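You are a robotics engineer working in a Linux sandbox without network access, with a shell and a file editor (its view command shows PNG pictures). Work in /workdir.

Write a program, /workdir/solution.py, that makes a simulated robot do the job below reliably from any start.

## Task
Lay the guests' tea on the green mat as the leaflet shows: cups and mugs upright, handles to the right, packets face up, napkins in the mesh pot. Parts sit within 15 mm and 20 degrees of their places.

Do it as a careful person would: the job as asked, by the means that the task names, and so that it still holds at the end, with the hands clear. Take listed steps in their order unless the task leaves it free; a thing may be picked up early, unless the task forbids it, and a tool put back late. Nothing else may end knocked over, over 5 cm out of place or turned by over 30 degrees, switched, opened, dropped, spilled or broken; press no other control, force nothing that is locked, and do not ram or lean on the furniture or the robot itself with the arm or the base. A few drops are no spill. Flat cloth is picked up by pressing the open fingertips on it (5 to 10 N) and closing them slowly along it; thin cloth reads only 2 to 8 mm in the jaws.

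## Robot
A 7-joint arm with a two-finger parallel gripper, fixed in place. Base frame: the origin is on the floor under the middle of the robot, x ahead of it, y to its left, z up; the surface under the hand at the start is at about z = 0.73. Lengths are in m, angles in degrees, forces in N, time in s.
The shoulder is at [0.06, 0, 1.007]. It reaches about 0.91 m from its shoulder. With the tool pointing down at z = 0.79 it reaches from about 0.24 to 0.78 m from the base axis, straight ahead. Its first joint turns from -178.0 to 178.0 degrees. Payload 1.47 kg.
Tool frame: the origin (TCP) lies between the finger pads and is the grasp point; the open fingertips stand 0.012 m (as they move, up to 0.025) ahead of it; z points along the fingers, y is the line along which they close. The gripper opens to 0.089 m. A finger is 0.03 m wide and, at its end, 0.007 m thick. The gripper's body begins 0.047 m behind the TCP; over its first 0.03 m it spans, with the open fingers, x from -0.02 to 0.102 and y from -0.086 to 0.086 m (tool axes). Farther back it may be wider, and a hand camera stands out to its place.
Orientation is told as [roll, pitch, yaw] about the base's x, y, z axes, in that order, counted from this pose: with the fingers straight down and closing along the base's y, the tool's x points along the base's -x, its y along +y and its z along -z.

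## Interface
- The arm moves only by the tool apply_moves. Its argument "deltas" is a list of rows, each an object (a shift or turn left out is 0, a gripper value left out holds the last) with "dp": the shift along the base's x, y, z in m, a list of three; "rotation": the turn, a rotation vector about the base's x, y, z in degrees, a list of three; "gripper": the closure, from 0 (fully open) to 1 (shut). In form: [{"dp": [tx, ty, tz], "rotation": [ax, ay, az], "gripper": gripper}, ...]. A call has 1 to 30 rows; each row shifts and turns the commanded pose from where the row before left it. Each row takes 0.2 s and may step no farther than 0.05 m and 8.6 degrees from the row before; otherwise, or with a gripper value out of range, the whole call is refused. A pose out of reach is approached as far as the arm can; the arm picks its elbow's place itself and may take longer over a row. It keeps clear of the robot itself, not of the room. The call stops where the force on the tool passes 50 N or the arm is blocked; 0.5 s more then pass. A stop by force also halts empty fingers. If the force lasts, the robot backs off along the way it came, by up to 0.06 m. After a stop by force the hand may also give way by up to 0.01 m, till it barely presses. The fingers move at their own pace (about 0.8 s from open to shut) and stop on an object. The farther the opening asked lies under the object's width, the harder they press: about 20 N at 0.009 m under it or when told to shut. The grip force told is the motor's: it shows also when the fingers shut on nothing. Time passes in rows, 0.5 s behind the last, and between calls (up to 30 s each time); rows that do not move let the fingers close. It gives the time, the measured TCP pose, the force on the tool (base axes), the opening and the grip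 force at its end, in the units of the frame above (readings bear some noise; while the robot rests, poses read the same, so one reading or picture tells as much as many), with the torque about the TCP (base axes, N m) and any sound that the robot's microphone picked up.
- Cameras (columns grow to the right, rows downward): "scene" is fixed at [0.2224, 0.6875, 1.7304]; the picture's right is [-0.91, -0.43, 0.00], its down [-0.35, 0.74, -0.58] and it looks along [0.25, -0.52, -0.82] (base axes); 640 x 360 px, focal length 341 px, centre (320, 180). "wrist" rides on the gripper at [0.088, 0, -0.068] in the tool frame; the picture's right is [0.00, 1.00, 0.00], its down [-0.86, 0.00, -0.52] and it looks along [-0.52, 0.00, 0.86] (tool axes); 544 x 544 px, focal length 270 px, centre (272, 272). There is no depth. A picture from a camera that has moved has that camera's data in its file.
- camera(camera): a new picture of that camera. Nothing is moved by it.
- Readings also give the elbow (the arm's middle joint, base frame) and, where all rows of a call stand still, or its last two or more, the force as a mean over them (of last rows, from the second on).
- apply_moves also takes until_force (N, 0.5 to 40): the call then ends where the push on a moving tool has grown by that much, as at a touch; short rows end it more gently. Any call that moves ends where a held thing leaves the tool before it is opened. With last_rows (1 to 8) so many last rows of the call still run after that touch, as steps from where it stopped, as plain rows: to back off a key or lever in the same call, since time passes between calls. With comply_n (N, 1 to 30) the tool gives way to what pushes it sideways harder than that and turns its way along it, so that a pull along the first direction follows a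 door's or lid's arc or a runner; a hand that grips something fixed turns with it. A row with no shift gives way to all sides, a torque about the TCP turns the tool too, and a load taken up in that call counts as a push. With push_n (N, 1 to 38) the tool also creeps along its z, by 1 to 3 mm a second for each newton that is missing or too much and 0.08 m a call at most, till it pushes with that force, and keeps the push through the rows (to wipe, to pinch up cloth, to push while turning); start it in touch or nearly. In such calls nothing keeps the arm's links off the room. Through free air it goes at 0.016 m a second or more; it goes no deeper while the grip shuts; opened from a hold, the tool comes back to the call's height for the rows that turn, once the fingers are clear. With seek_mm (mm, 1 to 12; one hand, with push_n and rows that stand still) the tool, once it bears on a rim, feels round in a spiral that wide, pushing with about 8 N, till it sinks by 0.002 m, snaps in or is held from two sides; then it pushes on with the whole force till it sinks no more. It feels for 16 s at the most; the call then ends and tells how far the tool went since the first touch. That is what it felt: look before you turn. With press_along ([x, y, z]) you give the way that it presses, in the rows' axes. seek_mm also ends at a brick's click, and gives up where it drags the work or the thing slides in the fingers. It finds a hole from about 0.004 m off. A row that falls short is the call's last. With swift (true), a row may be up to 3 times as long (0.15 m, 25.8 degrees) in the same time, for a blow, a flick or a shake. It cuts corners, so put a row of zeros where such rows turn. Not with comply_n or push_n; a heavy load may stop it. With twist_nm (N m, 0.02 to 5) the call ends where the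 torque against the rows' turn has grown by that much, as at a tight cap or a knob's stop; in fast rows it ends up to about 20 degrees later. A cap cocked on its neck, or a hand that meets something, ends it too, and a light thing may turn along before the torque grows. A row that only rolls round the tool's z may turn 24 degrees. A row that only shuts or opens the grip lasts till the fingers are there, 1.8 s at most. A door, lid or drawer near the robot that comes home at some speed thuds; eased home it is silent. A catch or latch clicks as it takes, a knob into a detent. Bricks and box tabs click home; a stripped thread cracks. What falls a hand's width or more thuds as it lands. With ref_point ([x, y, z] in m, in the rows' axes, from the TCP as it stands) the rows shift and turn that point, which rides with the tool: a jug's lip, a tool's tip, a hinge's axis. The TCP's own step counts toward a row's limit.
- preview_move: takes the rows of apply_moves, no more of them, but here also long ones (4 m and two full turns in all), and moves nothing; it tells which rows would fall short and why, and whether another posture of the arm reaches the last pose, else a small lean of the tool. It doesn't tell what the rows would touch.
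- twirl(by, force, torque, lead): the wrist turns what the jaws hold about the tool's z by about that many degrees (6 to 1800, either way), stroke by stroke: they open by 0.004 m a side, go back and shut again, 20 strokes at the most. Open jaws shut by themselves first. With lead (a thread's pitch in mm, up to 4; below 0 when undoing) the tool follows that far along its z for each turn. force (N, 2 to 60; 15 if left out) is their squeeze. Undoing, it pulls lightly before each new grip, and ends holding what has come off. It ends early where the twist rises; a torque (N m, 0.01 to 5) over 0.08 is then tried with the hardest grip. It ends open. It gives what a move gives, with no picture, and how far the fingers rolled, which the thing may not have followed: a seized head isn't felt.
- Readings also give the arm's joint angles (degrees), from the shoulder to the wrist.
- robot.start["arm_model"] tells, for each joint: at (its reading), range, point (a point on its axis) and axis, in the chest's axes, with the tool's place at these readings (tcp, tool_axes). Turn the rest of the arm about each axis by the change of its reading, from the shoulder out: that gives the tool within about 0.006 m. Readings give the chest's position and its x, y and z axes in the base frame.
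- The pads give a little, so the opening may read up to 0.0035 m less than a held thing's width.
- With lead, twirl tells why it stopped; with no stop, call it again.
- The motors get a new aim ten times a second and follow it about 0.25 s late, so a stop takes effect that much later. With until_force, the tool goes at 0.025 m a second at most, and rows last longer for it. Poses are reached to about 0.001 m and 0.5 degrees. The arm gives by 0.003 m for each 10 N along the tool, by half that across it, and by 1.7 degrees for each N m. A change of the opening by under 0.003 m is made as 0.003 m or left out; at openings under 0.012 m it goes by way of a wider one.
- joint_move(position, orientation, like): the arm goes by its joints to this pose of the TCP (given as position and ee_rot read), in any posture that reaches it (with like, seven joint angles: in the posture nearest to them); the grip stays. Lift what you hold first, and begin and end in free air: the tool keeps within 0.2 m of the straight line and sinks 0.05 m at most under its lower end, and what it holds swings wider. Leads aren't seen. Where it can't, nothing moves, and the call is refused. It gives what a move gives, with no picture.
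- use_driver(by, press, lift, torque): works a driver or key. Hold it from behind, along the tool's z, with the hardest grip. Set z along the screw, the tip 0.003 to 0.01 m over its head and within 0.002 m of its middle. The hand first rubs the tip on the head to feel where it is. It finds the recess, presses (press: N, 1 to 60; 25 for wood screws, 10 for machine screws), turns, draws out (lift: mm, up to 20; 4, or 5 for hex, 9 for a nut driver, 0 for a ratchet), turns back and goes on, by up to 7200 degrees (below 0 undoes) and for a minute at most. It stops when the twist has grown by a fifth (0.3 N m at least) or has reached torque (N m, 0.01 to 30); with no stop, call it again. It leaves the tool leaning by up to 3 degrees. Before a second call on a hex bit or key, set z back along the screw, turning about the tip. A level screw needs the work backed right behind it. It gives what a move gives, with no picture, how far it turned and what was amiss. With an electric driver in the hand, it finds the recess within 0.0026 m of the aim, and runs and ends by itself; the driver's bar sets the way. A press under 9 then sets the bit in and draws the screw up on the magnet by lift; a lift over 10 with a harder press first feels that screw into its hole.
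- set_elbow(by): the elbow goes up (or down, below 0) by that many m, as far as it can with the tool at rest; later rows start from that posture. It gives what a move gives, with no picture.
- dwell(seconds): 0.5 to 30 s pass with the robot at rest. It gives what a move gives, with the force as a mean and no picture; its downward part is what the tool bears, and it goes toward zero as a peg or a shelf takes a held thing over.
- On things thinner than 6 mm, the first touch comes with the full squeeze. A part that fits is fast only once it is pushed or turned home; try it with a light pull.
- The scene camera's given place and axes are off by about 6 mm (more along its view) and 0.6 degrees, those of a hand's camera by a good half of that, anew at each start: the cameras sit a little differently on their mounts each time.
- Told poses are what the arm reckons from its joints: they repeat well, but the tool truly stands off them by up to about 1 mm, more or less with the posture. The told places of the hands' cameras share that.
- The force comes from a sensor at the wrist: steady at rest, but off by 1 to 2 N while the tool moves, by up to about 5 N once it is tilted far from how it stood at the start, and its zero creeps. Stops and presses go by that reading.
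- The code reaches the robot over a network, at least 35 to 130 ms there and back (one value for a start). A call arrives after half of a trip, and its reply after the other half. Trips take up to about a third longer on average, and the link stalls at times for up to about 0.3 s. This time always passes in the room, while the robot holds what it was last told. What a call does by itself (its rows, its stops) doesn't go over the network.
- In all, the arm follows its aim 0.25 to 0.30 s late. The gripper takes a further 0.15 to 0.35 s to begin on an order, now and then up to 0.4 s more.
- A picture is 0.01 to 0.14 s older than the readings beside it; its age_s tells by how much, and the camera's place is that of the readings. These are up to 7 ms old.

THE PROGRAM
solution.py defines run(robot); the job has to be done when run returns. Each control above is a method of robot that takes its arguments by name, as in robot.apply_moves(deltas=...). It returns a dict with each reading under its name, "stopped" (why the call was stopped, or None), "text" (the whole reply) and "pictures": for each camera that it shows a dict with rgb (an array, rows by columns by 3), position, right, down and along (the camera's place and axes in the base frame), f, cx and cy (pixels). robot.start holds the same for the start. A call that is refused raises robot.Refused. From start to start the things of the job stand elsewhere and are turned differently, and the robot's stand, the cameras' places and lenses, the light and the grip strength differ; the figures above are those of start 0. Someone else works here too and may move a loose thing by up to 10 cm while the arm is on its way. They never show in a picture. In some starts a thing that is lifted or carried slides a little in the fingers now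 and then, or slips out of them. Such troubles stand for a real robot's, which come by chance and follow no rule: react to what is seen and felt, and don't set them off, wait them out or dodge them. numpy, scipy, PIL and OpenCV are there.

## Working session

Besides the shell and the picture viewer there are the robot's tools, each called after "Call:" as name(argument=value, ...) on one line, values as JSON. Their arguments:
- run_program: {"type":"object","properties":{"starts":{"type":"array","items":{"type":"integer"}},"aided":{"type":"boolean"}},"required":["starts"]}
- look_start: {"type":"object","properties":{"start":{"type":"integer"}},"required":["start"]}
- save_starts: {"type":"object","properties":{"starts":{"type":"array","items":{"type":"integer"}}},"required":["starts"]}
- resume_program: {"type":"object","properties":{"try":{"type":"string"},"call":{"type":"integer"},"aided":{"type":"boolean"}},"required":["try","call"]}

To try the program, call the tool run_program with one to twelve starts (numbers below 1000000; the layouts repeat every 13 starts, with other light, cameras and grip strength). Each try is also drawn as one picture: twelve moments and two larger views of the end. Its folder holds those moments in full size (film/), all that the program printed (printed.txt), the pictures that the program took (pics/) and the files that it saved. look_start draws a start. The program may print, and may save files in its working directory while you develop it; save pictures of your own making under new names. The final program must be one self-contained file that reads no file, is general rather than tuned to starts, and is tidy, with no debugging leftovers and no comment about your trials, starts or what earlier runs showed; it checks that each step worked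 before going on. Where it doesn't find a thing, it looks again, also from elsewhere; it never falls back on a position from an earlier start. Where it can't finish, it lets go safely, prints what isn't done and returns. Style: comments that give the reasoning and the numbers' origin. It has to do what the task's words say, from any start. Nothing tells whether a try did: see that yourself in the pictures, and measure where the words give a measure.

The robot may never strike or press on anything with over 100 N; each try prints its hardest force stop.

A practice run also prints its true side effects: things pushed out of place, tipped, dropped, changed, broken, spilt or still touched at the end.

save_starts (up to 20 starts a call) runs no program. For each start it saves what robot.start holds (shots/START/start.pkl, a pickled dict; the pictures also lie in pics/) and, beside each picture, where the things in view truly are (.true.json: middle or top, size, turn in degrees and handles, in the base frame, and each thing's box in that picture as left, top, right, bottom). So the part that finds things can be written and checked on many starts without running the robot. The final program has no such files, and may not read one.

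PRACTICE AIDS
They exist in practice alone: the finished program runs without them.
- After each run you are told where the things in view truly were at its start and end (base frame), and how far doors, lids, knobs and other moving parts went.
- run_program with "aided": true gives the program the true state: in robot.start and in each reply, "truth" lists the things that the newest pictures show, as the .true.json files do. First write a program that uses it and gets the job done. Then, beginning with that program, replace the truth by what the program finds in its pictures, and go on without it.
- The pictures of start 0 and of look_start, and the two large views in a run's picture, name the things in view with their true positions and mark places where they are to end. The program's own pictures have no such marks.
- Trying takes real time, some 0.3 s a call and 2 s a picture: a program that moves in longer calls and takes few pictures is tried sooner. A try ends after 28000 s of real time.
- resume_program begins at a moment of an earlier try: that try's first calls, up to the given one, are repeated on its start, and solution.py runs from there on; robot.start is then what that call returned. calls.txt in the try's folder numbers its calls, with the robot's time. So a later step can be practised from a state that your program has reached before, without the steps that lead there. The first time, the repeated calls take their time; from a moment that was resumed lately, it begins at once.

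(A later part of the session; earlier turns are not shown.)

```bash
cd /workdir && cat src/5_things.py
```

```text
# ---------------------------------------------------------------------------- the things

TILTS, FAR_TILTS = (0, -15, 15, -30, 30), (-45, -30, -15, 15, 30, 45, 55)


class Grips:
    """Ways to take a thing: (tool pose in its frame, cost).

    width is what the jaws read on it. They come in wider by play, and let go wider by slack.
    The hand comes from above, or along the fingers if slanted. With feel, the fingertips first
    touch the surface. A lifted thing hangs lower by droop. A third item in an option is how the
    thing turns as the jaws close; gripped holds the tool poses in its frame after that.
    """

    def __init__(self, options, width, play, slack=0.006, slanted=False, feel=False, droop=0.0):
        self.hands, self.costs, *self.turns = (np.array(column) for column in zip(*options))
        self.gripped = inverse(self.turns[0]) @ self.hands if self.turns else self.hands
        self.width, self.opening, self.release = width, min(width + play, OPEN), width + slack
        self.slanted, self.feel, self.droop = slanted, feel, droop

    def backed(self, hands, distance):
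        """The hand poses drawn back by a distance."""
        return hands @ shift(z=-distance) if self.slanted else shift(z=distance) @ hands

    def holds(self, width):
        return abs(width - self.width) < min(0.007, 0.65 * self.width)


class Shape:
    """A thing as it rests one way up, in a frame on the surface under its middle.

    The spare grips only serve to get it to a better spot, and so do presses, with which it is
    drawn along. It looks the same after a turn by period. Where it has to be tipped, tipping
    holds the grips for that, the quarter turn as a change of frame, and the shape that it then
    has; rolling holds the like for a turn about its own axis. A find counts if its score is over
    trust; right ones reach about 0.9. After a fall it may also have one of the propped shapes.
    """

    def __init__(self, name, solids, round_marks, marks, grips, spare_grips=None, presses=None, period=360, trust=0.62):
        self.name, self.solids, self.round_marks, self.marks = name, solids, round_marks, marks
        self.grips, self.spare_grips, self.presses = grips, spare_grips, presses
        self.period, self.trust = period, trust
        self.tipping, self.rolling, self.propped = None, None, []
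        self.balls = np.vstack([skin(solid) for solid in solids])
        self.height = self.balls[:, 2].max()

    def tipped(self):
        """Its frame once it is tipped on the spot, with the hand still facing the same way."""
        grips, quarter, _ = self.tipping
        return turn(Z, yaw_of(grips.hands[0]) - yaw_of(quarter @ grips.hands[0])) @ quarter


def skin(solid):
    """Balls of no size round a solid's foot, waist and top."""
    rim = circle(solid.half[0], 0, 14) if len(solid.half) == 2 else np.vstack(
        [rectangle(*solid.half[:2]), polygon(rectangle(*solid.half[:2]), 0.02)[0]])
    points = apply(solid.pose, np.vstack([rim + level * solid.half[-1] * Z for level in (-1, 0, 1)]))
    return np.column_stack([points, np.zeros(len(points))])


def block(half_x, half_y, height, x=0.0, z=0.0):
    return Solid(shift(x, 0, z + height / 2), half_x, half_y, height / 2)


def drum(radius, height):
    return Solid(shift(z=height / 2), radius, height / 2)


def spots(xs, ys, z):
    return np.array(list(itertools.product(xs, ys, [z])))


def fingertips_at(x, z, yaw, tilt, width):
    """The hand whose fingertips (30 mm wide) are over x, with their lower corner at z."""
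    middle = x, 0, z + 0.015 * abs(np.sin(np.radians(tilt)))
    return hand_at(middle, yaw, tilt) @ shift(z=-finger_reach(width))


def across(xs, tilts, z, width, corner=0.0):
    """Grips across a long thing; those near its middle and upright are the safest.

    Leaning fingertips bite a thin thing with their lower corner, which is that far from their middle.
    """
    return [(shift(x) @ turn(Z, yaw) @ fingertips_at(corner * np.sign(tilt), z, 0, tilt, width),
             abs(x) / 0.06 + abs(tilt) / 30) for x in xs for yaw in (0, 180) for tilt in tilts]


def askew(xs, skews, tilts, z, width, corner=0.0):
    """Grips for a long thing that is hard to get at: leaning far, or askew, so that it turns in the jaws."""
    turns = [(x, skew, shift(x) @ turn(Z, skew) @ shift(-x)) for x in xs for skew in skews]
    return [(turned @ hand, cost + abs(skew) / 30, turned) for x, skew, turned in turns
            for hand, cost in across((x,), tilts, z, width, corner)]


def over_end(leans):
    """The yaws and tilts of a hand that leans toward +x, over the end of a thing that is to come up."""
    return [(yaw, side * lean) for lean in leans for yaw, side in ((0, -1), (180, 1))]


def pressing(x, z):
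    """Poses in which the shut fingers' lowest point is at (x, 0, z), to draw a flat thing along."""
    options = []
    for yaw, tilt, spin in itertools.product(range(0, 360, 8), (20, 32, 40, 48), (0, -35, 35, -70, 70)):
        hand = hand_at((0, 0, 0), yaw, tilt) @ turn(Z, spin)
        balls = carried(hand[None], finger_balls(0))[0]
        bottoms = balls[:, :3] - balls[:, 3:] * Z
        lowest = bottoms[bottoms[:, 2] < bottoms[:, 2].min() + 0.0005].mean(axis=0)
        options.append((shift(x, 0, z) @ shift(*-lowest) @ hand, tilt / 60 + abs(spin) / 150))
    return Grips(options, 0, 0)


def packet(name, paper, picture):
    """118 x 58 x 22 mm, with x toward the top of its print, where a dark bowl is shown."""
    angles = np.linspace(np.pi / 2, 3 * np.pi / 2, 7)
    bowl = np.column_stack([0.0258 + 0.019 * np.cos(angles), 0.016 * np.sin(angles) - 0.0033, np.full(7, 0.02)])
    return Shape(name + " packet", [block(0.059, 0.029, 0.013), block(0.048, 0.021, 0.022)],
                 [patch(circle(0.017, 0.02, 12), paper)],
                 [patch(spots((0.013, 0.020), (-0.009, -0.003, 0.003), 0.02), picture),
                  edge(polygon(bowl, 0.006), -0.5 * LIGHT),
                  patch(spots((-0.052, -0.035, 0.0, 0.047, 0.054), (-0.02, -0.004, 0.012), 0.016), paper),
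                  edge(polygon(rectangle(0.0585, 0.0285, 0.012), 0.012), 0.3 * LIGHT, 0.0025)],
                 Grips(across((0, -0.015, 0.015, -0.038, 0.038), TILTS, 0.003, 0.058), 0.0575, 0.011, 0.005),
                 Grips(askew((0, -0.02, 0.02), (0, -15, 15, -28, 28), FAR_TILTS, 0.003, 0.058), 0.0575, 0.031),
                 pressing(0, 0.022))


def bowl_outline(inset, count):
    return circle(1, 0, count) * (0.0155 - inset, 0.0112 - inset, 0) + (0.039, 0, 0.005)


def rim_light(shot, pose):
    """How much lighter the edge of a spoon's bowl is than 3 mm farther in.

    From close by that is over 0 for its hollow and under -0.1 for its back.
    """
    _, pose = polish(SPOON[0], shot, pose)
    rings = np.array([bowl_outline(inset, 24) for inset in np.arange(-2, 14) * 0.0005])
    light, _, yellow = np.moveaxis(shot.sample(apply(pose, rings)), -1, 0)
    # Going inward in steps of 0.5 mm, the edge is where the brass begins.
    profiles = np.take_along_axis(light, (yellow[:10] > 0.55).argmax(axis=0) + np.arange(7)[:, None], axis=0)
    return np.median(np.nan_to_num(profiles[:3].max(axis=0) - profiles[-1]))


def spoon():
    """108 mm long, with x toward the bowl; the handle is 6 to 9 mm wide. Face up, and face down."""
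    handle = spots(np.linspace(-0.05, 0.018, 9), (0,), 0.004)
    ends = np.array([(-0.054, 0, 0.004), (0.0545, 0, 0.005)])
    middle = np.tile(0.004 * Z, (8, 1))
    grips = across((0.004, -0.008, -0.02, -0.032, -0.042), TILTS, 0.0, 0.008, 0.009)
    # A corner of the fingertips is too small to turn it far.
    spare_grips = (askew((0.01, -0.012, -0.034), (-15, 15, -30, 30, -45, 45), (0, -15, 15), 0.0, 0.008, 0.009)
                 + askew((0.01, -0.012, -0.034), (0, -15, 15), (-30, 30, -45, 45), 0.0, 0.008, 0.009))
    face_up, face_down = (
        Shape("spoon", [block(0.039, 0.0045, 0.006, x=-0.015), block(0.016, 0.011, 0.007, x=0.039)],
              [patch(middle[:1], BRASS), contrast([middle], [circle(0.011, 0.004, 8)], 0.25 * YELLOW)],
              [patch(handle, BRASS), patch(spots((0.032, 0.039, 0.046), (-0.006, 0, 0.006), 0.004), BRASS),
               ridge((handle, np.tile(X, (9, 1))), 0.35 * YELLOW, 0.006),
               edge(polygon(bowl_outline(0, 12), 0.006), 0.3 * YELLOW),
               edge((ends, np.array([-Y, Y])), 0.25 * YELLOW, 0.003)],
              Grips(grips, 0.0075, 0.014, 0.007, feel=True),
              Grips(spare_grips, 0.0075, 0.04, feel=True),
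              pressing(0.039, 0.002)) for _ in range(2))
    # Stood on its bowl 20 degrees past upright, it comes down on its other side when it is let go.
    raising = [(fingertips_at(-0.033, 0, 0, tilt, 0.008), abs(tilt - 52) / 30) for tilt in (52, 45, 58)]
    face_down.tipping = (Grips(raising, 0.0075, 0.014, 0.004, feel=True),
                         shift(0.054) @ turn(Z, 180) @ turn(Y, 110) @ shift(-0.054, 0, -0.003), face_up)
    return face_up, face_down


def saucer():
    """Too wide for the jaws, so it is pinched at its rim with the hand leaning 45 degrees outward."""
    pinches = [(turn(Z, yaw) @ hand_at((0.0455, 0, 0.0125), 90 * side, 0, 45 * side)
                @ shift(z=-finger_reach(0.005)), 0) for yaw in range(0, 360, 15) for side in (-1, 1)]
    return Shape("saucer", [drum(0.053, 0.019)],
                 [patch(circle(0.041, 0.014, 12), WHITE), ridge(ring(0.049, 0.017), -0.12 * YELLOW, 0.004),
                  edge(ring(0.047, 0.016), 0.35 * LIGHT)], [],
                 Grips(pinches, 0.005, 0.011, 0.011, slanted=True, droop=0.012), period=15)


def pot():
    """Black mesh with a silver rim, gripped just under that rim, where it is stiff."""
    grips = [(hand_at((0, 0, 0.073), yaw, tilt), abs(tilt) / 30)
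             for yaw in range(0, 360, 15) for tilt in (0, -15, 15, 30, 45)]
    # Where there is no room for the open jaws, they pinch its wall, 20 mm deep and centred at half that depth.
    # With its curve across the flat pads, the wall reads 8 mm.
    pinches = [(turn(Z, yaw) @ shift(y=0.032 * side)
                @ fingertips_at(0.01 * np.tan(np.radians(tilt)), 0.068, 0, tilt, 0.008), tilt / 30)
               for yaw in range(0, 360, 15) for side in (-1, 1) for tilt in (0, 20, 35, 45)]
    upright = Shape("pot", [drum(0.036, 0.088)],
                    [patch(circle(0.0348, 0.087, 12), WHITE), ridge(ring(0.0348, 0.087), 0.5 * LIGHT, 0.004),
                     patch(np.vstack([circle(0.02, 0.04, 6), circle(0.02, 0.01, 6)]), BLACK)], [],
                    Grips(grips, 0.0705, 0.0185, 0.014), Grips(pinches, 0.008, 0.015, 0.011), period=15)

    # Fallen on its side it has its rim toward +x. The TCP stays 8 mm short of its axis.
    def gripping(x, options):
        hands = [hand_at((x, 0, 0.036), yaw, tilt) @ shift(z=-0.008) for yaw, tilt in options]
        return Grips([(hand, abs(tilt) / 60) for hand, (_, tilt) in zip(hands, options)], 0.0705, 0.0185, 0.014)

    laid = shift(z=0.036) @ turn(Y, 90) @ shift(z=-0.044)
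    flanks, rim = spots(np.linspace(-0.04, 0.035, 8), (-0.0355, 0.0355), 0.036), arch(0.0355, 0.043, 0.036)
    fallen = Shape("pot", [drum(0.036, 0.088).moved(laid)], [patch(circle(0.024, 0.062, 12), MESH)],
                   [ridge(rim, 0.3 * LIGHT, 0.004), patch(rim[0], SHADED_WHITE),
                    patch(np.vstack([arch(0.035, x, 0.036)[0] for x in (-0.04, -0.02, 0.02)]), MESH),
                    edge((flanks, -np.sign(flanks[:, 1:2]) * X), -0.25 * LIGHT, 0.003),
                    border(arch(0.035, -0.044, 0.036), 0.003)],
                   gripping(0.02, list(itertools.product((0, 180), (0, -20, 20)))), trust=0.82)
    fallen.tipping = gripping(0.027, over_end((35, 45, 55, 25))), inverse(laid), upright
    return [upright, fallen]


def napkins():
    """A bundle of 116 x 52 x 18 mm with a 21 mm green band: standing, and along x lying flat or on its edge."""
    # A saucer seen behind the empty pot's rim can score 0.89 as their top; the true top scores 1.
    standing = Shape("napkins", [block(0.009, 0.026, 0.116)], [patch(circle(0.004, 0.116, 4), WHITE)],
                     [patch(spots((-0.004, 0.004), (-0.02, -0.01, 0, 0.01, 0.02), 0.116), WHITE),
                      edge(polygon(rectangle(0.009, 0.026, 0.116), 0.008), 0.3 * LIGHT)],
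                     Grips(across((0,), (0, -20, 20), 0.092, 0.052), 0.051, 0.024), period=180, trust=0.92)

    def band(reach, z):
        points = spots((-0.0103, 0.0103), np.linspace(-reach, reach, 5), z)
        return edge((points, np.sign(points[:, :1]) * Y), -0.5 * LIGHT)

    def raising(z, width, play):
        # The hand leans over the end that comes up, so near it that the fingers stay above the pot's rim.
        return Grips([(fingertips_at(0.040, z, yaw, tilt, width), abs(abs(tilt) - 45) / 30)
                      for yaw, tilt in over_end((25, 35, 45, 55))], width, play, 0.008)

    lying = Shape("napkins", [block(0.058, 0.026, 0.018)],
                  [patch(circle(0.005, 0.018, 4), GREEN), patch(circle(0.022, 0.018, 12), WHITE)],
                  [band(0.02, 0.018), patch(spots((-0.05, -0.025, 0.025, 0.05), (-0.019, 0, 0.019), 0.018), WHITE),
                   edge(polygon(rectangle(0.058, 0.026, 0.018), 0.012), 0.4 * LIGHT)],
                  Grips(across((0, -0.02, 0.02), TILTS, 0.002, 0.052), 0.051, 0.02),
                  Grips(askew((0, -0.025, 0.025), (0, -18, 18, -35, 35), FAR_TILTS, 0.002, 0.052), 0.051, 0.038),
                  pressing(0, 0.018), period=180)
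    lying.tipping = raising(0.0015, 0.051, 0.02), shift(z=0.058) @ turn(Y, -90) @ shift(z=-0.009), standing
    # On its edge it may lean, so the jaws come in wide. Lying flat it shows only one of these long sides.
    sides = [border((spots(np.linspace(-0.05, 0.05, 12), (y,), 0.052), np.tile(X, (12, 1)))) for y in (-0.009, 0.009)]
    on_edge = Shape("napkins", [block(0.058, 0.009, 0.052)],
                    [patch(circle(0.004, 0.052, 4), GREEN), trace(circle(0.022, 0.052, 12), WHITE)],
                    [band(0.005, 0.052), patch(spots((-0.05, -0.025, 0.025, 0.05), (-0.005, 0.005), 0.052), WHITE),
                     *sides],
                    Grips(across((0, -0.02, 0.02), TILTS, 0.025, 0.018), 0.017, 0.025), period=180, trust=0.87)
    on_edge.tipping = (raising(0.02, 0.017, 0.025),
                       shift(z=0.058) @ turn(Z, 90) @ turn(Y, -90) @ shift(z=-0.026), standing)
    return [standing, lying, on_edge]


def vessel(name, height, foot, belly, waist, handle):
    """A cup or mug: upright, upside down, and fallen on its side.

    Its wall has a radius of 29 mm and foot is that of its base. The rest are depths under the rim:
    belly where the wall begins to narrow, waist where it is gripped, and handle that part's
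    centre line as (radius, depth).
    """
    radius, width, band = 0.029, 0.057, 0.14 * height
    handle = np.array([(out, 0, depth) for out, depth in handle])
    body = drum(radius, height)
    loop = Solid(shift(*(handle.min(axis=0) + handle.max(axis=0)) / 2), 0.013, 0.004, np.ptp(handle[:, 2]) / 2 + 0.004)

    def shape(frame, solids, *marks_and_grips):
        # White on white is easily imagined, so these shapes have to fit more closely than the others.
        return Shape(name, [solid.moved(frame) for solid in solids], *marks_and_grips, trust=0.84)

    def handle_marks(points):
        # Its width of 8 mm tells it from the lines that are printed on the mat.
        points = points + 0.002 * Z
        return [ridge((points, np.tile(X, (len(points), 1))), 0.1 * LIGHT, 0.007, (-0.0018, 0.0018)),
                patch(np.vstack([points - 0.002 * Y, points + 0.002 * Y]), WHITE)]

    def round_grip(x, z, yaw, tilt):
        # With the TCP 13 mm short of the middle, the rim and the handle clear the gripper's body.
        return hand_at((x, 0, z), yaw, tilt) @ shift(z=-0.013)

    def from_above(z):
        """The grips and the spare grips."""
        return [Grips([(round_grip(0, z, yaw + off, tilt), abs(off) / 50 + abs(tilt) / 30)
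                       for yaw in (0, 180) for off in (0, -20, 20, -40, 40) for tilt in tilts], width, 0.018, 0.009)
                for tilts in ((0, -15, 15), (-30, 30, 45))]

    def tipping(x, z):
        # From 30 degrees one way to 60 the other, neither the camera nor the wrist meets the table.
        return Grips([(round_grip(x, z, 0, -30), 0)], width, 0.018, 0.007)

    half = len(handle) // 2
    base = [patch(circle(0.012, height, 6), WHITE), edge(ring(foot, height), 0.08 * LIGHT - 0.025 * YELLOW),
            even(circle(foot - 0.004, height, 16), circle(foot / 2 - 0.002, height, 16)), border(ring(radius, belly))]
    upturned = shape(np.eye(4), [body, loop], base, handle_marks(handle[half:]), *from_above(waist))

    righted = shift(z=height) @ turn(X, 180)
    rim = [patch(circle(0.027, height, 12), WHITE), ridge(ring(0.027, height), 0.15 * LIGHT, 0.004),
           patch(circle(0.018, height, 8), SHADED_WHITE)]
    upright = shape(righted, [body, loop], rim, handle_marks(apply(righted, handle[:half])),
                    *from_above(height - waist))

    # Between its two quarter turns it lies with the handle up, and is not let out of the jaws.
    laid = shift(z=radius) @ turn(Y, -90) @ shift(z=-waist)
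    lying = shape(laid, [body, loop], [], [], None)
    upturned.tipping = tipping(0, waist), laid, lying
    lying.tipping = tipping(0, radius), righted @ inverse(laid), upright

    # Left to itself it mostly rolls till the handle meets the table, so it is gripped 6 mm higher.
    # The frame is under the blue band, which is easy to find.
    def arc(across, depth):
        return arch(across, band - depth, radius)

    def band_marks(spread, top):
        return [trace(circle(spread, top, 12), BAND_BLUE), trace(circle(0.012, top, 6), WHITE)]

    def level(x, span, options):
        return Grips([(round_grip(x, radius + 0.001, yaw + skew, tilt), abs(tilt) / 30 + abs(skew) / 10)
                      for yaw, tilt in options for skew in (0, -12, 12)], span, 0.018)

    rolled = shift(band - waist) @ laid
    flanks = spots(band - np.linspace(0.002, belly - 0.002, 8), (-radius, radius), radius)
    side = [patch(arc(radius, band)[0], BAND_BLUE), ridge(arc(radius, band), -0.3 * YELLOW, 0.0065),
            patch(np.vstack([arc(0.024, depth)[0] for depth in (waist, height - 0.008)]), SHADED_WHITE),
            border((flanks, np.tile(X, (16, 1)))), border(arc(foot, height))]
    fallen = shape(rolled, [body, loop.moved(turn(Z, 118)), loop.moved(turn(Z, -118))], band_marks(0.01, 0.057), side,
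                   level(band - height / 2, height, itertools.product((90, -90), (0, -20, 20, 35, 50))))
    fallen.spare_grips = level(band - waist, width, itertools.product((0, 180), (0, -20, 20, 35, 50)))
    fallen.tipping = tipping(band - waist, radius + 0.006), righted @ inverse(rolled), upright
    # A handle that stays 35 to 100 degrees from the top is in a finger's way, but the two ends are free.
    fallen.rolling = (level(band - height / 2, height, ((90, -30), (-90, 30))),
                      shift(z=radius) @ turn(X, 60) @ shift(z=-radius))

    def propped(lean):
        """On its narrowing wall or on the edge of something, with its base that many degrees above its rim."""
        wall = np.vstack([circle(radius, 0, 4), circle(radius, belly, 4), circle(foot, height, 4)])
        leaning = shift(-radius * np.sin(np.radians(lean))) @ turn(Y, lean) @ shift(z=-radius)
        leaning = shift(z=-apply(leaning @ rolled, wall)[:, 2].min()) @ leaning
        frame = leaning @ rolled
        top, (x, _, z) = apply(leaning, [2 * radius * Z])[0, 2], apply(frame, [waist * Z])[0]
        points, tangents = ring(foot, height) if lean > 0 else ring(radius, 0)
        marks = [Mark(apply(leaning, mark.probes), mark.test) for mark in side[:-1]]
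        marks.append(border((apply(frame, points), tangents @ frame[:3, :3].T)))
        # Its handle may be anywhere, so the jaws can also come in turned about its axis.
        options = [(frame @ turn(Z, roll) @ inverse(frame) @ round_grip(x, z, yaw, tilt), abs(roll) / 100)
                   for roll in (0, -35, 35) for yaw in ((180, 0) if lean > 0 else (0, 180)) for tilt in (-20, 0, 20)]
        result = shape(frame, [body], band_marks(0.006, top), marks, Grips(options, width, 0.028, 0.009))
        # It is tipped onto the end that is the lower one already.
        ending, level_shape = (np.eye(4), upturned) if lean > 0 else (righted, upright)
        result.tipping = Grips(options, width, 0.028, 0.009), ending @ inverse(frame), level_shape
        return result

    upright.propped = [propped(lean) for lean in range(-75, 76, 15) if lean]
    return [upright, upturned, fallen]


# Each thing's shapes, the one that it is to end in first. Sizes are measured in close pictures.
PACKETS = {
    "orange": [packet("orange", ((-0.9, 0.13, 0.21), (0.2, 0.27, 0.40)), ((-1.8, -0.9, -0.16), (-0.7, -0.25, 0.05)))],
    "purple": [packet("purple", ((-0.8, -0.02, -0.16), (0.3, 0.08, -0.06)), ((-1.6, 0.1, -0.8), (-0.4, 0.45, -0.25)))],
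    "blue": [packet("blue", ((-0.8, -0.22, -0.08), (0.2, -0.08, 0.01)), ((-1.9, -0.45, -0.55), (-0.8, -0.1, -0.2)))]}
(*SPOON, FACE_DOWN), SAUCER, POT, NAPKINS = spoon(), [saucer()], pot(), napkins()
MUG = vessel("mug", 0.072, 0.0285, 0.071, 0.036,
             [(0.034, 0.010), (0.040, 0.010), (0.046, 0.012), (0.052, 0.018), (0.054, 0.026),
              (0.052, 0.038), (0.047, 0.047), (0.041, 0.052), (0.035, 0.055)])
CUP = vessel("cup", 0.055, 0.018, 0.030, 0.024,
             [(0.034, 0.008), (0.039, 0.008), (0.044, 0.010), (0.048, 0.014), (0.049, 0.019),
              (0.048, 0.026), (0.044, 0.032), (0.039, 0.036), (0.034, 0.039)])
NESTED = {CUP[0], SAUCER[0]}, {NAPKINS[0], POT[0]}


def leaflet():
    """A board of 420 x 305 mm that leans back by 30 degrees, in a frame under its front edge."""
    board = shift(z=0.006) @ turn(Y, -60)
    front = apply(board, spots((0,), np.linspace(-0.2, 0.2, 21), 0))
    sides = [(apply(board, spots(np.linspace(0.005, 0.1, 10), (0.21 * side,), 0)), np.tile(-side * X, (10, 1)))
             for side in (-1, 1)]
    solids = [Solid(board @ shift(0.15, 0, -0.003), 0.1525, 0.21, 0.004), block(0.0965, 0.21, 0.008, x=0.0965),
              Solid(shift(0.193) @ turn(Y, -99) @ shift(0.134), 0.134, 0.21, 0.004)]
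    round_edge = circle(0.008, 0.006, 8)
    paper_on_wood = Mark([round_edge, round_edge * (-1, -1, 1)],
                         lambda colours: likeness(colours[:, 0], WHITE) * likeness(colours[:, 1], WOOD))
    return Shape("leaflet", solids, [paper_on_wood],
                 [edge((front, np.tile(-Y, (21, 1))), 0.4 * LIGHT, 0.003)]
                 + [edge(side, 0.25 * LIGHT, 0.003) for side in sides], None, trust=0.55)


def printed_mat():
    """The mat's border line; its long and its short sides each tell of a shift across them."""
    points, tangents = polygon(rectangle(*MAT_BORDER), 0.015)
    sides = [ridge((points[which], tangents[which]), 0.2 * LIGHT, 0.003) for which in (tangents.T[:2] != 0)]
    return Shape("mat", [block(*MAT_HALF, 0.001, z=-MAT_THICKNESS)], [], sides, None)


LEAFLET, MAT = leaflet(), printed_mat()


# The task allows 15 mm and 20 degrees; our own measure may be off by 3 mm and 4 degrees.
GOOD, PASSABLE = (0.006, 8), (0.012, 16)


class Part:
    """One thing of the job, with its place, and the part that it is to stand on or in."""

    def __init__(self, shapes, place, base=None):
        self.shapes, self.place, self.base = shapes, place, base
        self.name, self.shape, self.pose = shapes[0].name, None, None
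        self.lost = True            # it has to be searched for
        self.missed = False         # a picture has failed to show it since it was last moved
        self.tried = []             # grips that failed, in its frame
        self.parked = []            # poses from which it had to be put somewhere else

    def solids(self):
        return [solid.moved(self.pose) for solid in self.shape.solids]

    def middle(self):
        return self.solids()[0].pose[:3, 3]

    def target(self):
        """Its place; in a saucer or the pot that is the middle of these, 5 mm up."""
        if self.base is None or not self.base.laid():
            return self.place
        return shift(*(self.base.pose[:3, 3] + 0.005 * Z - self.place[:3, 3])) @ self.place

    def last_move(self):
        """The grips and the targets that bring it to its place, or None if it has to be turned over first."""
        final = self.shapes[0]
        targets = np.array([self.target() @ turn(Z, yaw) for yaw in range(0, 360, final.period)])
        if self.shape is final:
            return final.grips, targets
        grips, quarter, _ = self.shape.tipping
        return (grips, targets @ quarter) if self.shapes is NAPKINS else None

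    def within(self, distance, angle):
        if self.lost or self.shape is not self.shapes[0]:
            return False
        scale = 360 / self.shape.period
        turned = abs(wrap(scale * (bearing(self.pose[:, 0]) - bearing(self.place[:, 0])))) / scale
        return (turned < angle and apart(self.pose, self.target()) < distance
                and apart(self.pose, self.place) < PASSABLE[0])

    def based(self):
        return self.base is None or self.base.laid()

    def laid(self):
        return self.within(*PASSABLE) and self.based()


def setting(mat):
    """The parts in the order of the leaflet's steps."""
    def at(place, yaw=0):
        return mat @ shift(*place) @ turn(Z, yaw)

    # Of two alike, the place farther from where they wait comes first, so none is carried over its twin.
    saucers = [Part(SAUCER, at(place)) for place in SAUCER_PLACES]
    pot = Part(POT, at(POT_PLACE))
    return ([Part(PACKETS[colour], at(place)) for colour, place in FIELDS.items()]
            + [Part(MUG, at(place, -90)) for place in MUG_PLACES[::-1]] + saucers
            + [Part(CUP, saucer.place @ turn(Z, -90), saucer) for saucer in saucers[::-1]]
            + [Part(SPOON, at(place)) for place in SPOON_PLACES[::-1]] + [pot, Part(NAPKINS, pot.place, pot)])
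```

```bash
cd /workdir && cat src/6_room.py src/7_planning.py
```

```text
# ---------------------------------------------------------------------------- the room

class Room:
    """What is known of the table: the mat, the parts, fixed obstacles and where it is bare."""

    STEP = 0.003

    def __init__(self, mat):
        self.mat, self.parts = mat, setting(mat)
        self.table = mat[2, 3] - MAT_THICKNESS
        # The robot's own foot and column.
        self.fixtures = [Solid(shift(0.06, 0, 0.9), 0.085, 0.2), Solid(shift(0.03, 0, 0.4), 0.15, 0.15, 0.35)]
        self.axes = mat[:3, :2]
        self.cells = grid(mat @ shift(0.1, 0.1, -MAT_THICKNESS), 0.5, 0.8, self.STEP)
        self.on_mat = self.off_mat(self.cells) < 0.008
        self.votes = np.zeros(self.on_mat.shape)
        self._measure()

    def off_mat(self, points):
        """How far points lie outside the mat's edge, below zero inside."""
        return (np.abs(apply(inverse(self.mat), points)[..., :2]) - MAT_HALF).max(axis=-1)

    def move_mat(self, mat):
        """Takes note that the mat has been shifted, with all that lies on it."""
        change = mat @ inverse(self.mat)
        for part in self.parts:
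            part.place = change @ part.place
            if part.pose is not None and self.off_mat(part.pose[:3, 3]) < 0:
                part.pose = change @ part.pose
        self.mat = mat
        self.on_mat = self.off_mat(self.cells) < 0.008
        self._measure()

    def surface(self, points):
        return self.table + MAT_THICKNESS * (self.off_mat(points) < 0)

    def solids(self, but=None):
        known = [part for part in self.parts if part.pose is not None and part is not but]
        return self.fixtures + [solid for part in known for solid in part.solids()]

    def found(self):
        return [part for part in self.parts if not part.lost]

    def in_the_way(self, part):
        """A part, not laid yet, that lies on the part's place or too near it for the fingers, or None."""
        final, target = part.shapes[0], part.target()
        for other in self.found():
            if other is part or other.laid() or part.laid():
                continue
            gaps = [solid.distance(apply(target, final.balls[:, :3])).min() for solid in other.solids()]
            gaps += [solid.moved(target).distance(apply(other.pose, other.shape.balls[:, :3])).min()
                     for solid in final.solids]
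            if min(gaps) < 0.018:
                return other
        return None

    def movable(self, part):
        """The other parts, but for those that bear one."""
        found = self.found()
        bearers = [other.base for other in found if other.base in found and apart(other.pose, other.base.pose) < 0.03]
        return [other for other in found if other is not part and other not in bearers]

    def clashes(self, part, shape, pose):
        """The other parts that are known to be where this one would be."""
        def covers(shape, pose, other):
            # A spoon that lies raised is seen up to 15 mm off, differently from each side.
            inside = min(solid.moved(pose).distance(other[:3, 3] + 0.005 * Z) for solid in shape.solids) < 0.003
            return inside or apart(pose, other) < 0.018

        others = [other for other in self.found() if other is not part and {shape, other.shape} not in NESTED]
        return [other for other in others if covers(shape, pose, other.pose) or covers(other.shape, other.pose, pose)]

    def hidden(self, eye, points, solids):
        return np.any([solid.hides(eye, points) for solid in solids], axis=0)

    def note(self, shot):
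        """Marks the table bare or not, wherever the picture shows it from steeply above."""
        colours, eye = shot.sample(self.cells), shot.pose[:3, 3]
        seen = np.isfinite(colours[..., 0]) & (unit(eye - self.cells)[..., 2] > 0.72)
        covered = np.zeros_like(seen)
        covered[seen] = self.hidden(eye, self.cells[seen], self.solids())
        covered = ndimage.binary_dilation(covered, iterations=3)
        seen[seen] = ~self.hidden(eye, self.cells[seen], self.fixtures)
        wood = likeness(ndimage.median_filter(np.nan_to_num(colours), (3, 3, 1)), WOOD) > 0.5
        # Glare can hide wood in one picture, so a vote against it counts less.
        votes = np.where(self.on_mat | wood, 1.0, -0.6) * (seen & ~covered)
        # Under a part, the table is guessed to be as it is next to it.
        votes += 0.5 * ndimage.gaussian_filter(votes, 6) * (seen & covered)
        self.votes = np.clip(self.votes + votes, -1.5, 1.5)
        self._measure()

    def _measure(self):
        # Specks of under 15 mm are glare or shade. Brown patches of under 100 cm2 may lie beyond the table.
        bare = ndimage.binary_closing(self.on_mat | (self.votes > 0), np.ones((5, 5)))
        regions, _ = ndimage.label(ndimage.binary_opening(bare, np.ones((7, 7))))
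        top = (regions > 0) & (np.bincount(regions.ravel())[regions] * self.STEP ** 2 > 0.01)
        hull = cv2.convexHull(np.argwhere(top)[:, ::-1].astype(np.int32))
        self.top = cv2.fillConvexPoly(np.zeros(top.shape, np.uint8), hull, 1) > 0
        self.inland = self.STEP * ndimage.distance_transform_edt(self.top)
        bare &= self.top
        self.free = self.STEP * ndimage.distance_transform_edt(bare)
        clutter = self.top & ~bare
        self.uncluttered = self.STEP * (ndimage.distance_transform_edt(~clutter)
                                        - ndimage.distance_transform_edt(clutter))

    def lookup(self, field, points):
        index = (points - self.cells[0, 0]) @ self.axes / self.STEP
        return ndimage.map_coordinates(field, np.moveaxis(index, -1, 0), order=1, mode="nearest")

    def add_wall(self):
        """The wall stands on the table's far edge: the nearest line behind the mat with no table beyond."""
        points = self.cells[self.top]
        lines = [self.mat @ turn(Z, yaw) for yaw in range(-30, 31)]
        depths = [apply(inverse(line), points)[:, 0].max() for line in lines]
        best = np.argmin(depths / np.cos(np.radians(range(-30, 31))))
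        self.fixtures.append(Solid(lines[best] @ shift(depths[best] + 0.1), 0.1, 1.5, 1.5))

    def gap(self, balls, but=None, most=0.05):
        """The least distance from each row of balls to the solids, as far as it is under most."""
        centres, radii = balls[..., :3], balls[..., 3]
        middles = centres.mean(axis=1)
        spans = (norm(centres - middles[:, None]) + radii).max(axis=1)
        gaps = np.full(len(balls), most)
        for solid in self.solids(but):
            near = solid.distance(middles) - spans < gaps
            if near.any():
                gaps[near] = np.minimum(gaps[near], (solid.distance(centres[near]) - radii[near]).min(axis=1))
        return gaps

    def headroom(self, balls):
        """The same for the table top, and for what else lies on it, taken as 18 mm high like the tray."""
        centres, radii = balls[..., :3], balls[..., 3]
        over = centres[..., 2] - self.surface(centres) - radii
        beside = self.lookup(self.uncluttered, centres) - radii
        return over.min(axis=1), np.maximum(over - 0.018, beside).min(axis=1)

# ---------------------------------------------------------------------------- planning

HOVER = 0.08                        # from here the hand camera sees a thing between the fingertips
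SIGHT = 16                          # at this tilt the clear middle of its picture looks straight down


def viewing(point, yaw, slope, distance):
    """The hand pose that shows a point from a distance, along a line that leans by slope."""
    eye = point - distance * hand_at((0, 0, 0), yaw, slope)[:3, 2]
    return hand_at(eye, yaw, slope + SIGHT) @ shift(*-CAMERA_PLACE)


class Planner:
    """Chooses views, grips and routes that the arm can reach without touching anything."""

    def __init__(self, arm, room):
        self.arm, self.room, self.kinematics = arm, room, arm.kinematics

    def strain(self, hands, width, but=None, grips=None):
        """A cost for each hand pose, infinite where it is out of reach or something is in the way.

        With grips, the way in is checked too.
        """
        joints, hit = self.kinematics.solve(hands)
        if grips:
            hovering, near = self.kinematics.refine(grips.backed(hands, HOVER), joints, 8)
            hit &= near & (hovering[:, 3] > 27) & (hovering[:, 5] > 16)
        costs = np.full(len(hands), np.inf)
        if not hit.any():
            return costs
        hands, joints = hands[hit], joints[hit]
        fingers = carried(hands, np.vstack([finger_balls(width), knuckle_balls(width)]))
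        bulk = np.hstack([carried(hands, BODY_BALLS), self.kinematics.wrist_balls(joints)])
        floor, clutter = self.room.headroom(bulk)
        tight, wide = np.full(len(hands), np.inf), floor
        backs = [grips.backed(hands, distance) for distance in (0.025, 0.05, HOVER)] if grips else []
        # The hand comes straight down at the end of its way, and the leaflet leans over the table beside it.
        backs += [shift(z=rise) @ (backs or [hands])[-1] for rise in (0.025, 0.05, 0.075, 0.1)]
        for back in [hands] + backs:
            back = np.pad((back - hands)[:, None, :3, 3], ((0, 0), (0, 0), (0, 1)))
            tight = np.minimum(tight, self.room.gap(fingers + back, but))
            wide = np.minimum(wide, self.room.gap(bulk + back, but))
        # The map of clutter is rough, so it only counts against a pose and does not rule it out.
        cost = (1.5 * ramp(tight, 0.008, 0) + 1.5 * ramp(wide, 0.03, 0.004) + 2 * ramp(clutter, 0.006, -0.006)
                + 2 * ramp(self.room.headroom(fingers)[1], 0.001, -0.008)
                + 0.5 * ramp(np.abs(joints[:, 6]), 90, 170) + 0.5 * ramp(np.abs(joints[:, 4]), 45, 115)
                + ramp(joints[:, 3], 45, 27) + ramp(joints[:, 3], 160, 175) + ramp(joints[:, 5], 28, 20))
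        costs[hit] = np.where((tight > 0) & (wide > 0.004), cost, np.inf)
        return costs

    def views(self, point, distance, but=None, avoid=()):
        """Hand poses that show the point from about that far, best first; avoid lists used camera places."""
        options = np.array(list(itertools.product(range(-180, 180, 20), (0, -12, 12, 25, 40), (0, 0.06, 0.13))))
        hands = np.array([viewing(point, yaw_of(self.arm.aim) + spin, slope, distance + extra)
                          for spin, slope, extra in options])
        costs = np.abs(options) @ (1 / 200, 1 / 25, 1 / 0.08) + self.strain(hands, OPEN)
        eyes = apply(hands, [CAMERA_PLACE])[:, 0]
        for used in avoid:
            costs += 3 * ramp(norm(eyes - used), 0.12, 0.04)
        # The sight line is checked from the point's side, for a ring round it.
        for spot in point + circle(0.04, 0, 6):
            costs += 0.6 * self.room.hidden(spot, eyes, self.room.solids(but))
        return [hands[index] for index in cheapest(costs, 8)]

    def picks(self, part, grips):
        """The cost of each grip on the part as it lies. Failures of like grips add to it, and three rule it out."""
        costs = grips.costs + self.strain(part.pose @ grips.hands, grips.opening, part, grips)
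        for turns in grips.turns:
            swept = apply(part.pose @ turns, part.shape.balls[:, :3])
            room = np.minimum(self.room.lookup(self.room.uncluttered, swept).min(axis=1),
                              self.room.gap(carried(part.pose @ turns, part.shape.balls), part))
            costs += 3 * ramp(room, 0.003, -0.006)
        failures = np.array([sum(ramp(unlikeness(hand, failed), 0.03, 0) for failed in part.tried)
                             for hand in grips.hands])
        return np.where(failures < 2.5, costs + 1.5 * failures, np.inf)

    def transfer(self, part, grips, targets, extra=0.0):
        """The index of the best grip, and the best target (the part's frame at the end), or None."""
        picks = self.picks(part, grips)
        best = cheapest(picks, max(8, 600 // len(targets)))
        if not best:
            return None
        places = (targets[:, None] @ grips.gripped[best]).reshape(-1, 4, 4)
        costs = self.strain(places, grips.release, part, grips).reshape(len(targets), -1)
        spin = np.abs(wrap(yaw_of(places).reshape(costs.shape) - yaw_of(part.pose @ grips.hands[best])))
        costs += picks[best] + np.reshape(extra, (-1, 1)) + spin / 400
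        for _ in range(8):
            index = costs.argmin()
            if np.isinf(costs.flat[index]):
                break
            grip, target = best[index % len(best)], targets[index // len(best)]
            pick, hand = part.pose @ grips.hands[grip], grips.gripped[grip]
            start = pick, self.kinematics.solve(pick[None])[0][0]
            if self.route(target @ hand, (part, grips, hand), start) is not None:
                return grip, target
            costs[:, index % len(best)] += 0.5
            costs[index // len(best)] += 0.5
            costs.flat[index] = np.inf
        return None

    def pull(self, part):
        """A hand pose (in its frame) that presses on the part and the way to draw it to a better spot, or None."""
        room, presses = self.room, part.shape.presses
        hands = part.pose @ presses.hands
        costs = self.picks(part, presses)
        spot = part.pose[:3, 3]
        # It may not be drawn over anything. From far out it has to come nearer. The mat holds a
        # thing faster than the fingertip does, so the way has to be on the bare table.
        space = self.space(room.solids(part))
        plans = []
        for yaw, length in itertools.product(range(0, 360, 15), (0.04, 0.07, 0.1, 0.14)):
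            steps = np.linspace(0, length, 6)[:, None] * turn(Z, yaw)[:3, 0]
            margins = room.lookup(space, apply(part.pose, part.shape.balls[:, :3]) + steps[:, None]).min(axis=1)
            free = margins[-1] > 0.01 and margins[1:].min() > min(0.002, margins[0] - 0.001)
            out = norm((spot + steps - self.kinematics.shoulder)[:, :2])
            if free and room.off_mat(spot + steps).min() > 0 and out[-1] < max(0.58, out[0] - length / 5):
                cost = 2 * ramp(margins[-1], 0.05, 0.01) + max(0.36 - out[-1], 0, out[-1] - 0.58) / 0.04 + 3 * length
                plans.append((cost, steps[1:]))
        best = cheapest(costs, 40)
        options = []
        for cost, steps in sorted(plans, key=lambda plan: plan[0])[:44] if best else []:
            along = np.array([shift(*step) @ hands[index] for index in best for step in steps])
            totals = cost + costs[best] + self.strain(along, 0, part, presses).reshape(len(best), -1).max(axis=1)
            options += [(totals[index], presses.hands[best[index]], steps[-1]) for index in cheapest(totals, 1)]
        return min(options, key=lambda option: option[0])[1:] if options else None

    def space(self, solids):
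        """For each cell of the table, how far it is to the solids, to clutter or to the edge."""
        return np.min([self.room.free] + [solid.distance(self.room.cells + 0.012 * Z) for solid in solids], axis=0)

    def free_poses(self, part, outline, yaws, for_long, shun=(), count=600):
        """Level poses for a part with room round its outline and far from shun, and their costs.

        For a long stay it keeps off the places that are filled before its turn comes.
        """
        room = self.room
        solids = room.solids(part)
        if for_long:
            solids += [solid.moved(other.place) for other in room.parts[:room.parts.index(part) + 1]
                       for solid in other.shapes[0].solids]
        space = self.space(solids)
        points = room.cells[::8, ::8][space[::8, ::8] > 0.025]
        points[:, 2] = room.surface(points)
        yaws = bearing(room.mat[:, 0]) + np.array(yaws)
        poses = upright_poses(np.repeat(points, len(yaws), axis=0), np.tile(yaws, len(points)))
        outlines = apply(poses, outline)
        margins, off_mat = room.lookup(space, outlines).min(axis=1), room.off_mat(outlines)
        level = (off_mat.min(axis=1) > 0) | (off_mat.max(axis=1) < 0.005)
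        # The arm is at its most nimble 0.36 to 0.58 m from its axis.
        out = norm((poses[:, :3, 3] - self.kinematics.shoulder)[:, :2])
        costs = (norm(poses[:, :3, 3] - part.pose[:3, 3]) / 0.6 + 2 * ramp(margins, 0.045, 0.01)
                 + 0.5 * ramp(out, 0.36, 0.24) + 6 * ramp(out, 0.58, 0.9)
                 + sum(4 * ramp(norm((poses - pose)[:, :2, 3]), 0.35, 0.05) for pose in shun))
        best = cheapest(np.where(level & (margins > 0.01) & (out < 0.7), costs, np.inf), count)
        return poses[best], costs[best]

    def prospects(self, part, poses):
        """For each of the poses, the cost of taking the part from there with a grip that suits its place."""
        if not part.last_move() or not len(poses):
            return 0.0
        grips, targets = part.last_move()
        places = (targets[:2, None] @ grips.hands).reshape(-1, 4, 4)
        fits = grips.costs + self.strain(places, grips.release, part, grips).reshape(-1, len(grips.hands)).min(axis=0)
        costs = [fits[index] - fits.min() + self.strain(poses @ grips.hands[index], grips.opening, part, grips)
                 for index in cheapest(fits, 5)]
        return np.min(costs + [np.full(len(poses), 4.0)], axis=0)

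    def stations(self, part):
        """Free poses where the part can be tipped, with their costs."""
        grips, _, result = part.shape.tipping
        outline = circle(0.06 if result in SPOON else 0.048, 0, 12)
        leaning = grips.hands[0], part.shape.tipped() @ grips.hands[0]
        # Mostly the nearest poses will do, and they are checked sooner.
        for count in (600, 5000):
            poses, costs = self.free_poses(part, outline, range(0, 360, 30), False, count=count)
            # If a cup got away, it could roll 6 cm before its handle stopped it.
            costs += 2 * ramp(self.room.lookup(self.room.inland, poses[:, :3, 3]), 0.12, 0.07)
            for hand in (*leaning, *blend(*leaning)[3::4]):
                costs = costs + self.strain(poses @ hand, grips.opening, part, grips) / 2
                best = cheapest(costs, len(costs))
                poses, costs = poses[best], costs[best]
            if len(poses) >= 10:
                break
        return poses[:30], costs[:30]

    def route(self, goal, held=None, start=None):
        """Poses that lead to the goal, or with a load to right above it. None if there is no way.

        held is (part, grips, hand pose in its frame); start is (pose, joints), or else the arm's own.
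        """
        ahead = start is not None
        start = start or (self.arm.aim, self.kinematics.unwound(self.arm.joints))
        end = goal, self.kinematics.solve(goal[None])[0][0]
        plans = [([start, end], False, 2.0)]
        if held:
            # A load should stay level, and be tipped only over the free spot where it is to land.
            plans.insert(0, ([start, end], True, 1.3))
            level = turn(Z, yaw_of(goal) - yaw_of(start[0])) @ start[0]
            level[:3, 3] = goal[:3, 3]
            joints, hit = self.kinematics.solve(level[None])
            if hit[0] and angle_between(level, goal) > 45:
                plans.insert(0, ([start, (level, joints[0]), end], True, 1.0))
        best, least = None, np.inf
        for stops, level, weight in plans:
            legs = [self.arc(*stops[k:k + 2], level) for k in range(len(stops) - 1)]
            line, guess = (np.concatenate([[first], *column]) for first, column in zip(start, zip(*legs)))
            cost, path = Course(self, held, line, guess, ahead).best()
            if weight * cost < least:
                best, least = path, weight * cost
                if ahead:
                    break
        return best

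    def arc(self, start, end, level):
        """The poses and joints on the way that turns the joints evenly.

        With level, the lean and the distance from the shoulder change evenly instead.
        """
        change = end[1] - start[1]
        # The hand turns the way round that keeps the last joint within its range.
        spin = change[0] - change[6]
        spin += wrap(yaw_of(end[0]) - yaw_of(start[0]) - spin)
        poses = blend(start[0], end[0], spin, int(np.abs(change).sum() / 12) + 1)
        parts = np.arange(1, len(poses) + 1)[:, None] / len(poses)
        joints = start[1] + parts * change
        if level:
            centre = self.kinematics.shoulder[:2]
            radii = np.linspace(norm(start[0][:2, 3] - centre), norm(end[0][:2, 3] - centre), len(poses) + 1)
            poses[:, :2, 3] = centre + radii[1:, None] * unit(poses[:, :2, 3] - centre)
        else:
            heights = poses[:-1, 2, 3].copy()
            poses[:-1] = self.kinematics.forward(joints)[0][:-1]
            poses[:-1, 2, 3] = heights
        return poses, joints


class Course:
    """The best way along a line of hand poses, which may be left sideways and upward.

    A load is kept low and over the table, so that it comes to no harm if it slips.
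    """

    SPARE = 0.02
    SIDEWAYS = np.linspace(-0.21, 0.21, 29)
    RISES = 0, 0.008, 0.018, 0.03, 0.045, 0.06, 0.08, 0.105, 0.135, 0.17, 0.21, 0.26, 0.32

    def __init__(self, planner, held, line, joints, ahead):
        self.room, self.kinematics, self.line, self.joints = planner.room, planner.kinematics, line, joints
        # A plan made ahead keeps a reserve, so that it still passes when the time comes.
        self.reserve = int(ahead)
        self.part, width = (held[0], held[1].width) if held else (None, planner.arm.width)
        self.fingers = np.vstack([finger_balls(width), knuckle_balls(width)])
        if held:
            self.load = carried(inverse(held[2])[None], self.part.shape.balls)[0]
            # It must not drag even if it slides down till the pads just hold its top.
            hold = apply(line[0], self.load[:, :3])[:, 2].max() - apply(line[0], self.fingers[:, :3])[:, 2].min()
            self.sag = np.clip(hold + 0.006 - self.SPARE, held[1].droop, 0.025)

    def groups(self, poses):
        """The balls of the fingers, of the gripper's body and, last, of the load."""
        groups = [carried(poses, self.fingers), carried(poses, BODY_BALLS)]
        return groups + [carried(shift(z=-self.sag) @ poses, self.load)] if self.part else groups

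    def risks(self, poses):
        """The cost of a metre's way at each pose, with the load's height counted apart."""
        groups = self.groups(poses)
        spare = np.min([(self.room.gap(balls, self.part, self.SPARE), *self.room.headroom(balls)) for balls in groups],
                       axis=(0, 1))
        risks = np.where(spare > 0.003 + 0.003 * self.reserve, 25 * ramp(spare, self.SPARE - 0.001, 0.003) ** 2, np.inf)
        if not self.part:
            return risks, 1.0
        drop = groups[-1][..., 2].min(axis=1) + self.sag - self.room.table
        inland = self.room.lookup(self.room.inland, groups[-1][..., :3].mean(axis=1))
        return risks, 1 + (drop / 0.04) ** 2 + 15 * ramp(inland, 0.10, 0.03)

    def followed(self, poses, guess, margin):
        """The joints for the poses, which of them the arm can take with a margin (degrees), and the wrist's room."""
        joints, hit = self.kinematics.refine(poses, guess, 8)
        # The elbow and the wrist stay bent, as far as they are at the start.
        least = np.minimum(np.add((25, 13), margin + 2 * self.reserve), self.joints[0, [3, 5]] - 2)
        hit &= (joints[:, [3, 5]] > least).all(axis=1)
        return joints, hit, self.room.gap(self.kinematics.wrist_balls(joints), self.part, 0.03)

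    def lattice(self):
        """For each pose of the line and each step sideways: the pose at its best height, the joints and the cost."""
        chord = (self.line[-1] - self.line[0])[:3, 3] * (1, 1, 0)
        outward = (self.line[0, :3, 3] - self.kinematics.shoulder) * (1, 1, 0)
        side = unit(np.cross(chord, Z) if norm(chord) > 0.03 else outward)
        lows = self.line.copy()
        floor = self.room.mat[2, 3] + self.SPARE
        lift = floor - np.hstack([balls[..., 2] - balls[..., 3] for balls in self.groups(lows)]).min(axis=1)
        lows[:, 2, 3] += lift if self.part else np.maximum(lift, 0)
        lows = (np.array([shift(*step * side) for step in self.SIDEWAYS]) @ lows[:, None]).reshape(-1, 4, 4)
        poses, joints = lows.copy(), np.repeat(self.joints, len(self.SIDEWAYS), axis=0)
        costs, open_ones = np.full(len(lows), np.inf), np.arange(len(lows))
        for rise in self.RISES:
            raised = shift(z=rise) @ lows[open_ones]
            risks, plain = self.risks(raised)
            plain = plain + rise / 0.1 + np.zeros(len(raised))
            totals, tracks = risks + plain, joints[open_ones]
            better = totals < costs[open_ones]
            if better.any():
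                tracks[better], hit, room = self.followed(raised[better], tracks[better], 1)
                # The wrist needs more room than the hand, since the arm picks its elbow's place itself.
                totals[better] += np.where(hit & (room > 0.002), 25 * ramp(room, 0.03, 0.004) ** 2
                                           + 4 * ramp(tracks[better, 5], 26, 14), np.inf)
                better = totals < costs[open_ones]
                chosen = open_ones[better]
                poses[chosen], joints[chosen], costs[chosen] = raised[better], tracks[better], totals[better]
            open_ones = open_ones[costs[open_ones] > plain + 0.5]
            if not len(open_ones):
                break
        return poses, joints, costs

    def best(self):
        """The cost and the poses of the best way that passes a closer check, or (inf, None)."""
        poses, joints, costs = self.lattice()
        index = np.arange(len(poses)).reshape(len(self.line), -1)
        links = [(index[:-1], index[1:]), (index[:, :-1], index[:, 1:]),
                 (index[:-1, :-1], index[1:, 1:]), (index[:-1, 1:], index[1:, :-1])]
        here, there = (np.concatenate([link[end].ravel() for link in links]) for end in (0, 1))
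        # A step that only turns the hand takes as long as one of 15 mm.
        lengths = np.maximum(norm((poses[here] - poses[there])[:, :3, 3]), 0.015)
        lengths[np.abs(joints[here] - joints[there]).max(axis=1) > 24 - 4 * self.reserve] = np.inf
        first, last = index[[0, -1], len(self.SIDEWAYS) // 2]
        for _ in range(4):
            graph = sparse.csr_matrix((lengths * (costs[here] + costs[there]), (here, there)), (len(poses),) * 2)
            totals, onward = sparse.csgraph.dijkstra(graph, False, last, return_predecessors=True)
            if np.isinf(totals[first]):
                break
            nodes = [first]
            while nodes[-1] != last:
                nodes.append(onward[nodes[-1]])
            path, faults = self.walk(poses[nodes], joints[nodes])
            if not faults.any():
                return totals[first], path
            costs[np.array(nodes)[faults]] += 50
        return np.inf, None

    def walk(self, poses, joints):
        """The rows from the line's start through the poses to its end, and the poses near which they do not pass."""
        # It rises before it comes to what is in the way, and sinks only behind it.
        poses[:, 2, 3] = ndimage.maximum_filter1d(poses[:, 2, 3], 3) if self.part else np.maximum(
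            poses[:, 2, 3], ndimage.maximum_filter1d(poses[:, 2, 3] - 0.015, 3))
        stops, guesses = [self.line[0], *poses, self.line[-1]], [self.joints[0], *joints, self.joints[-1]]
        legs = [blend(*stops[k:k + 2], step=0.03) for k in range(len(stops) - 1)]
        guess = np.vstack([np.linspace(*guesses[k:k + 2], len(leg) + 1)[1:] for k, leg in enumerate(legs)])
        path, leg_of = np.vstack(legs), np.repeat(np.arange(len(legs)), [len(leg) for leg in legs])
        _, passes, room = self.followed(path, guess, 0)
        passes &= room > min(0.012, room[0] - 0.004, room[-1] - 0.004)
        # Straight up from the start and down to the end there is no less room than at these.
        across = (leg_of > 0) & (leg_of < len(legs) - 1)
        passes[across] &= np.isfinite(self.risks(path[across])[0])
        faults = np.isin(np.arange(len(poses)), np.r_[leg_of[~passes], leg_of[~passes] - 1])
        return path[leg_of < len(legs) - 1] if self.part else path, faults
```

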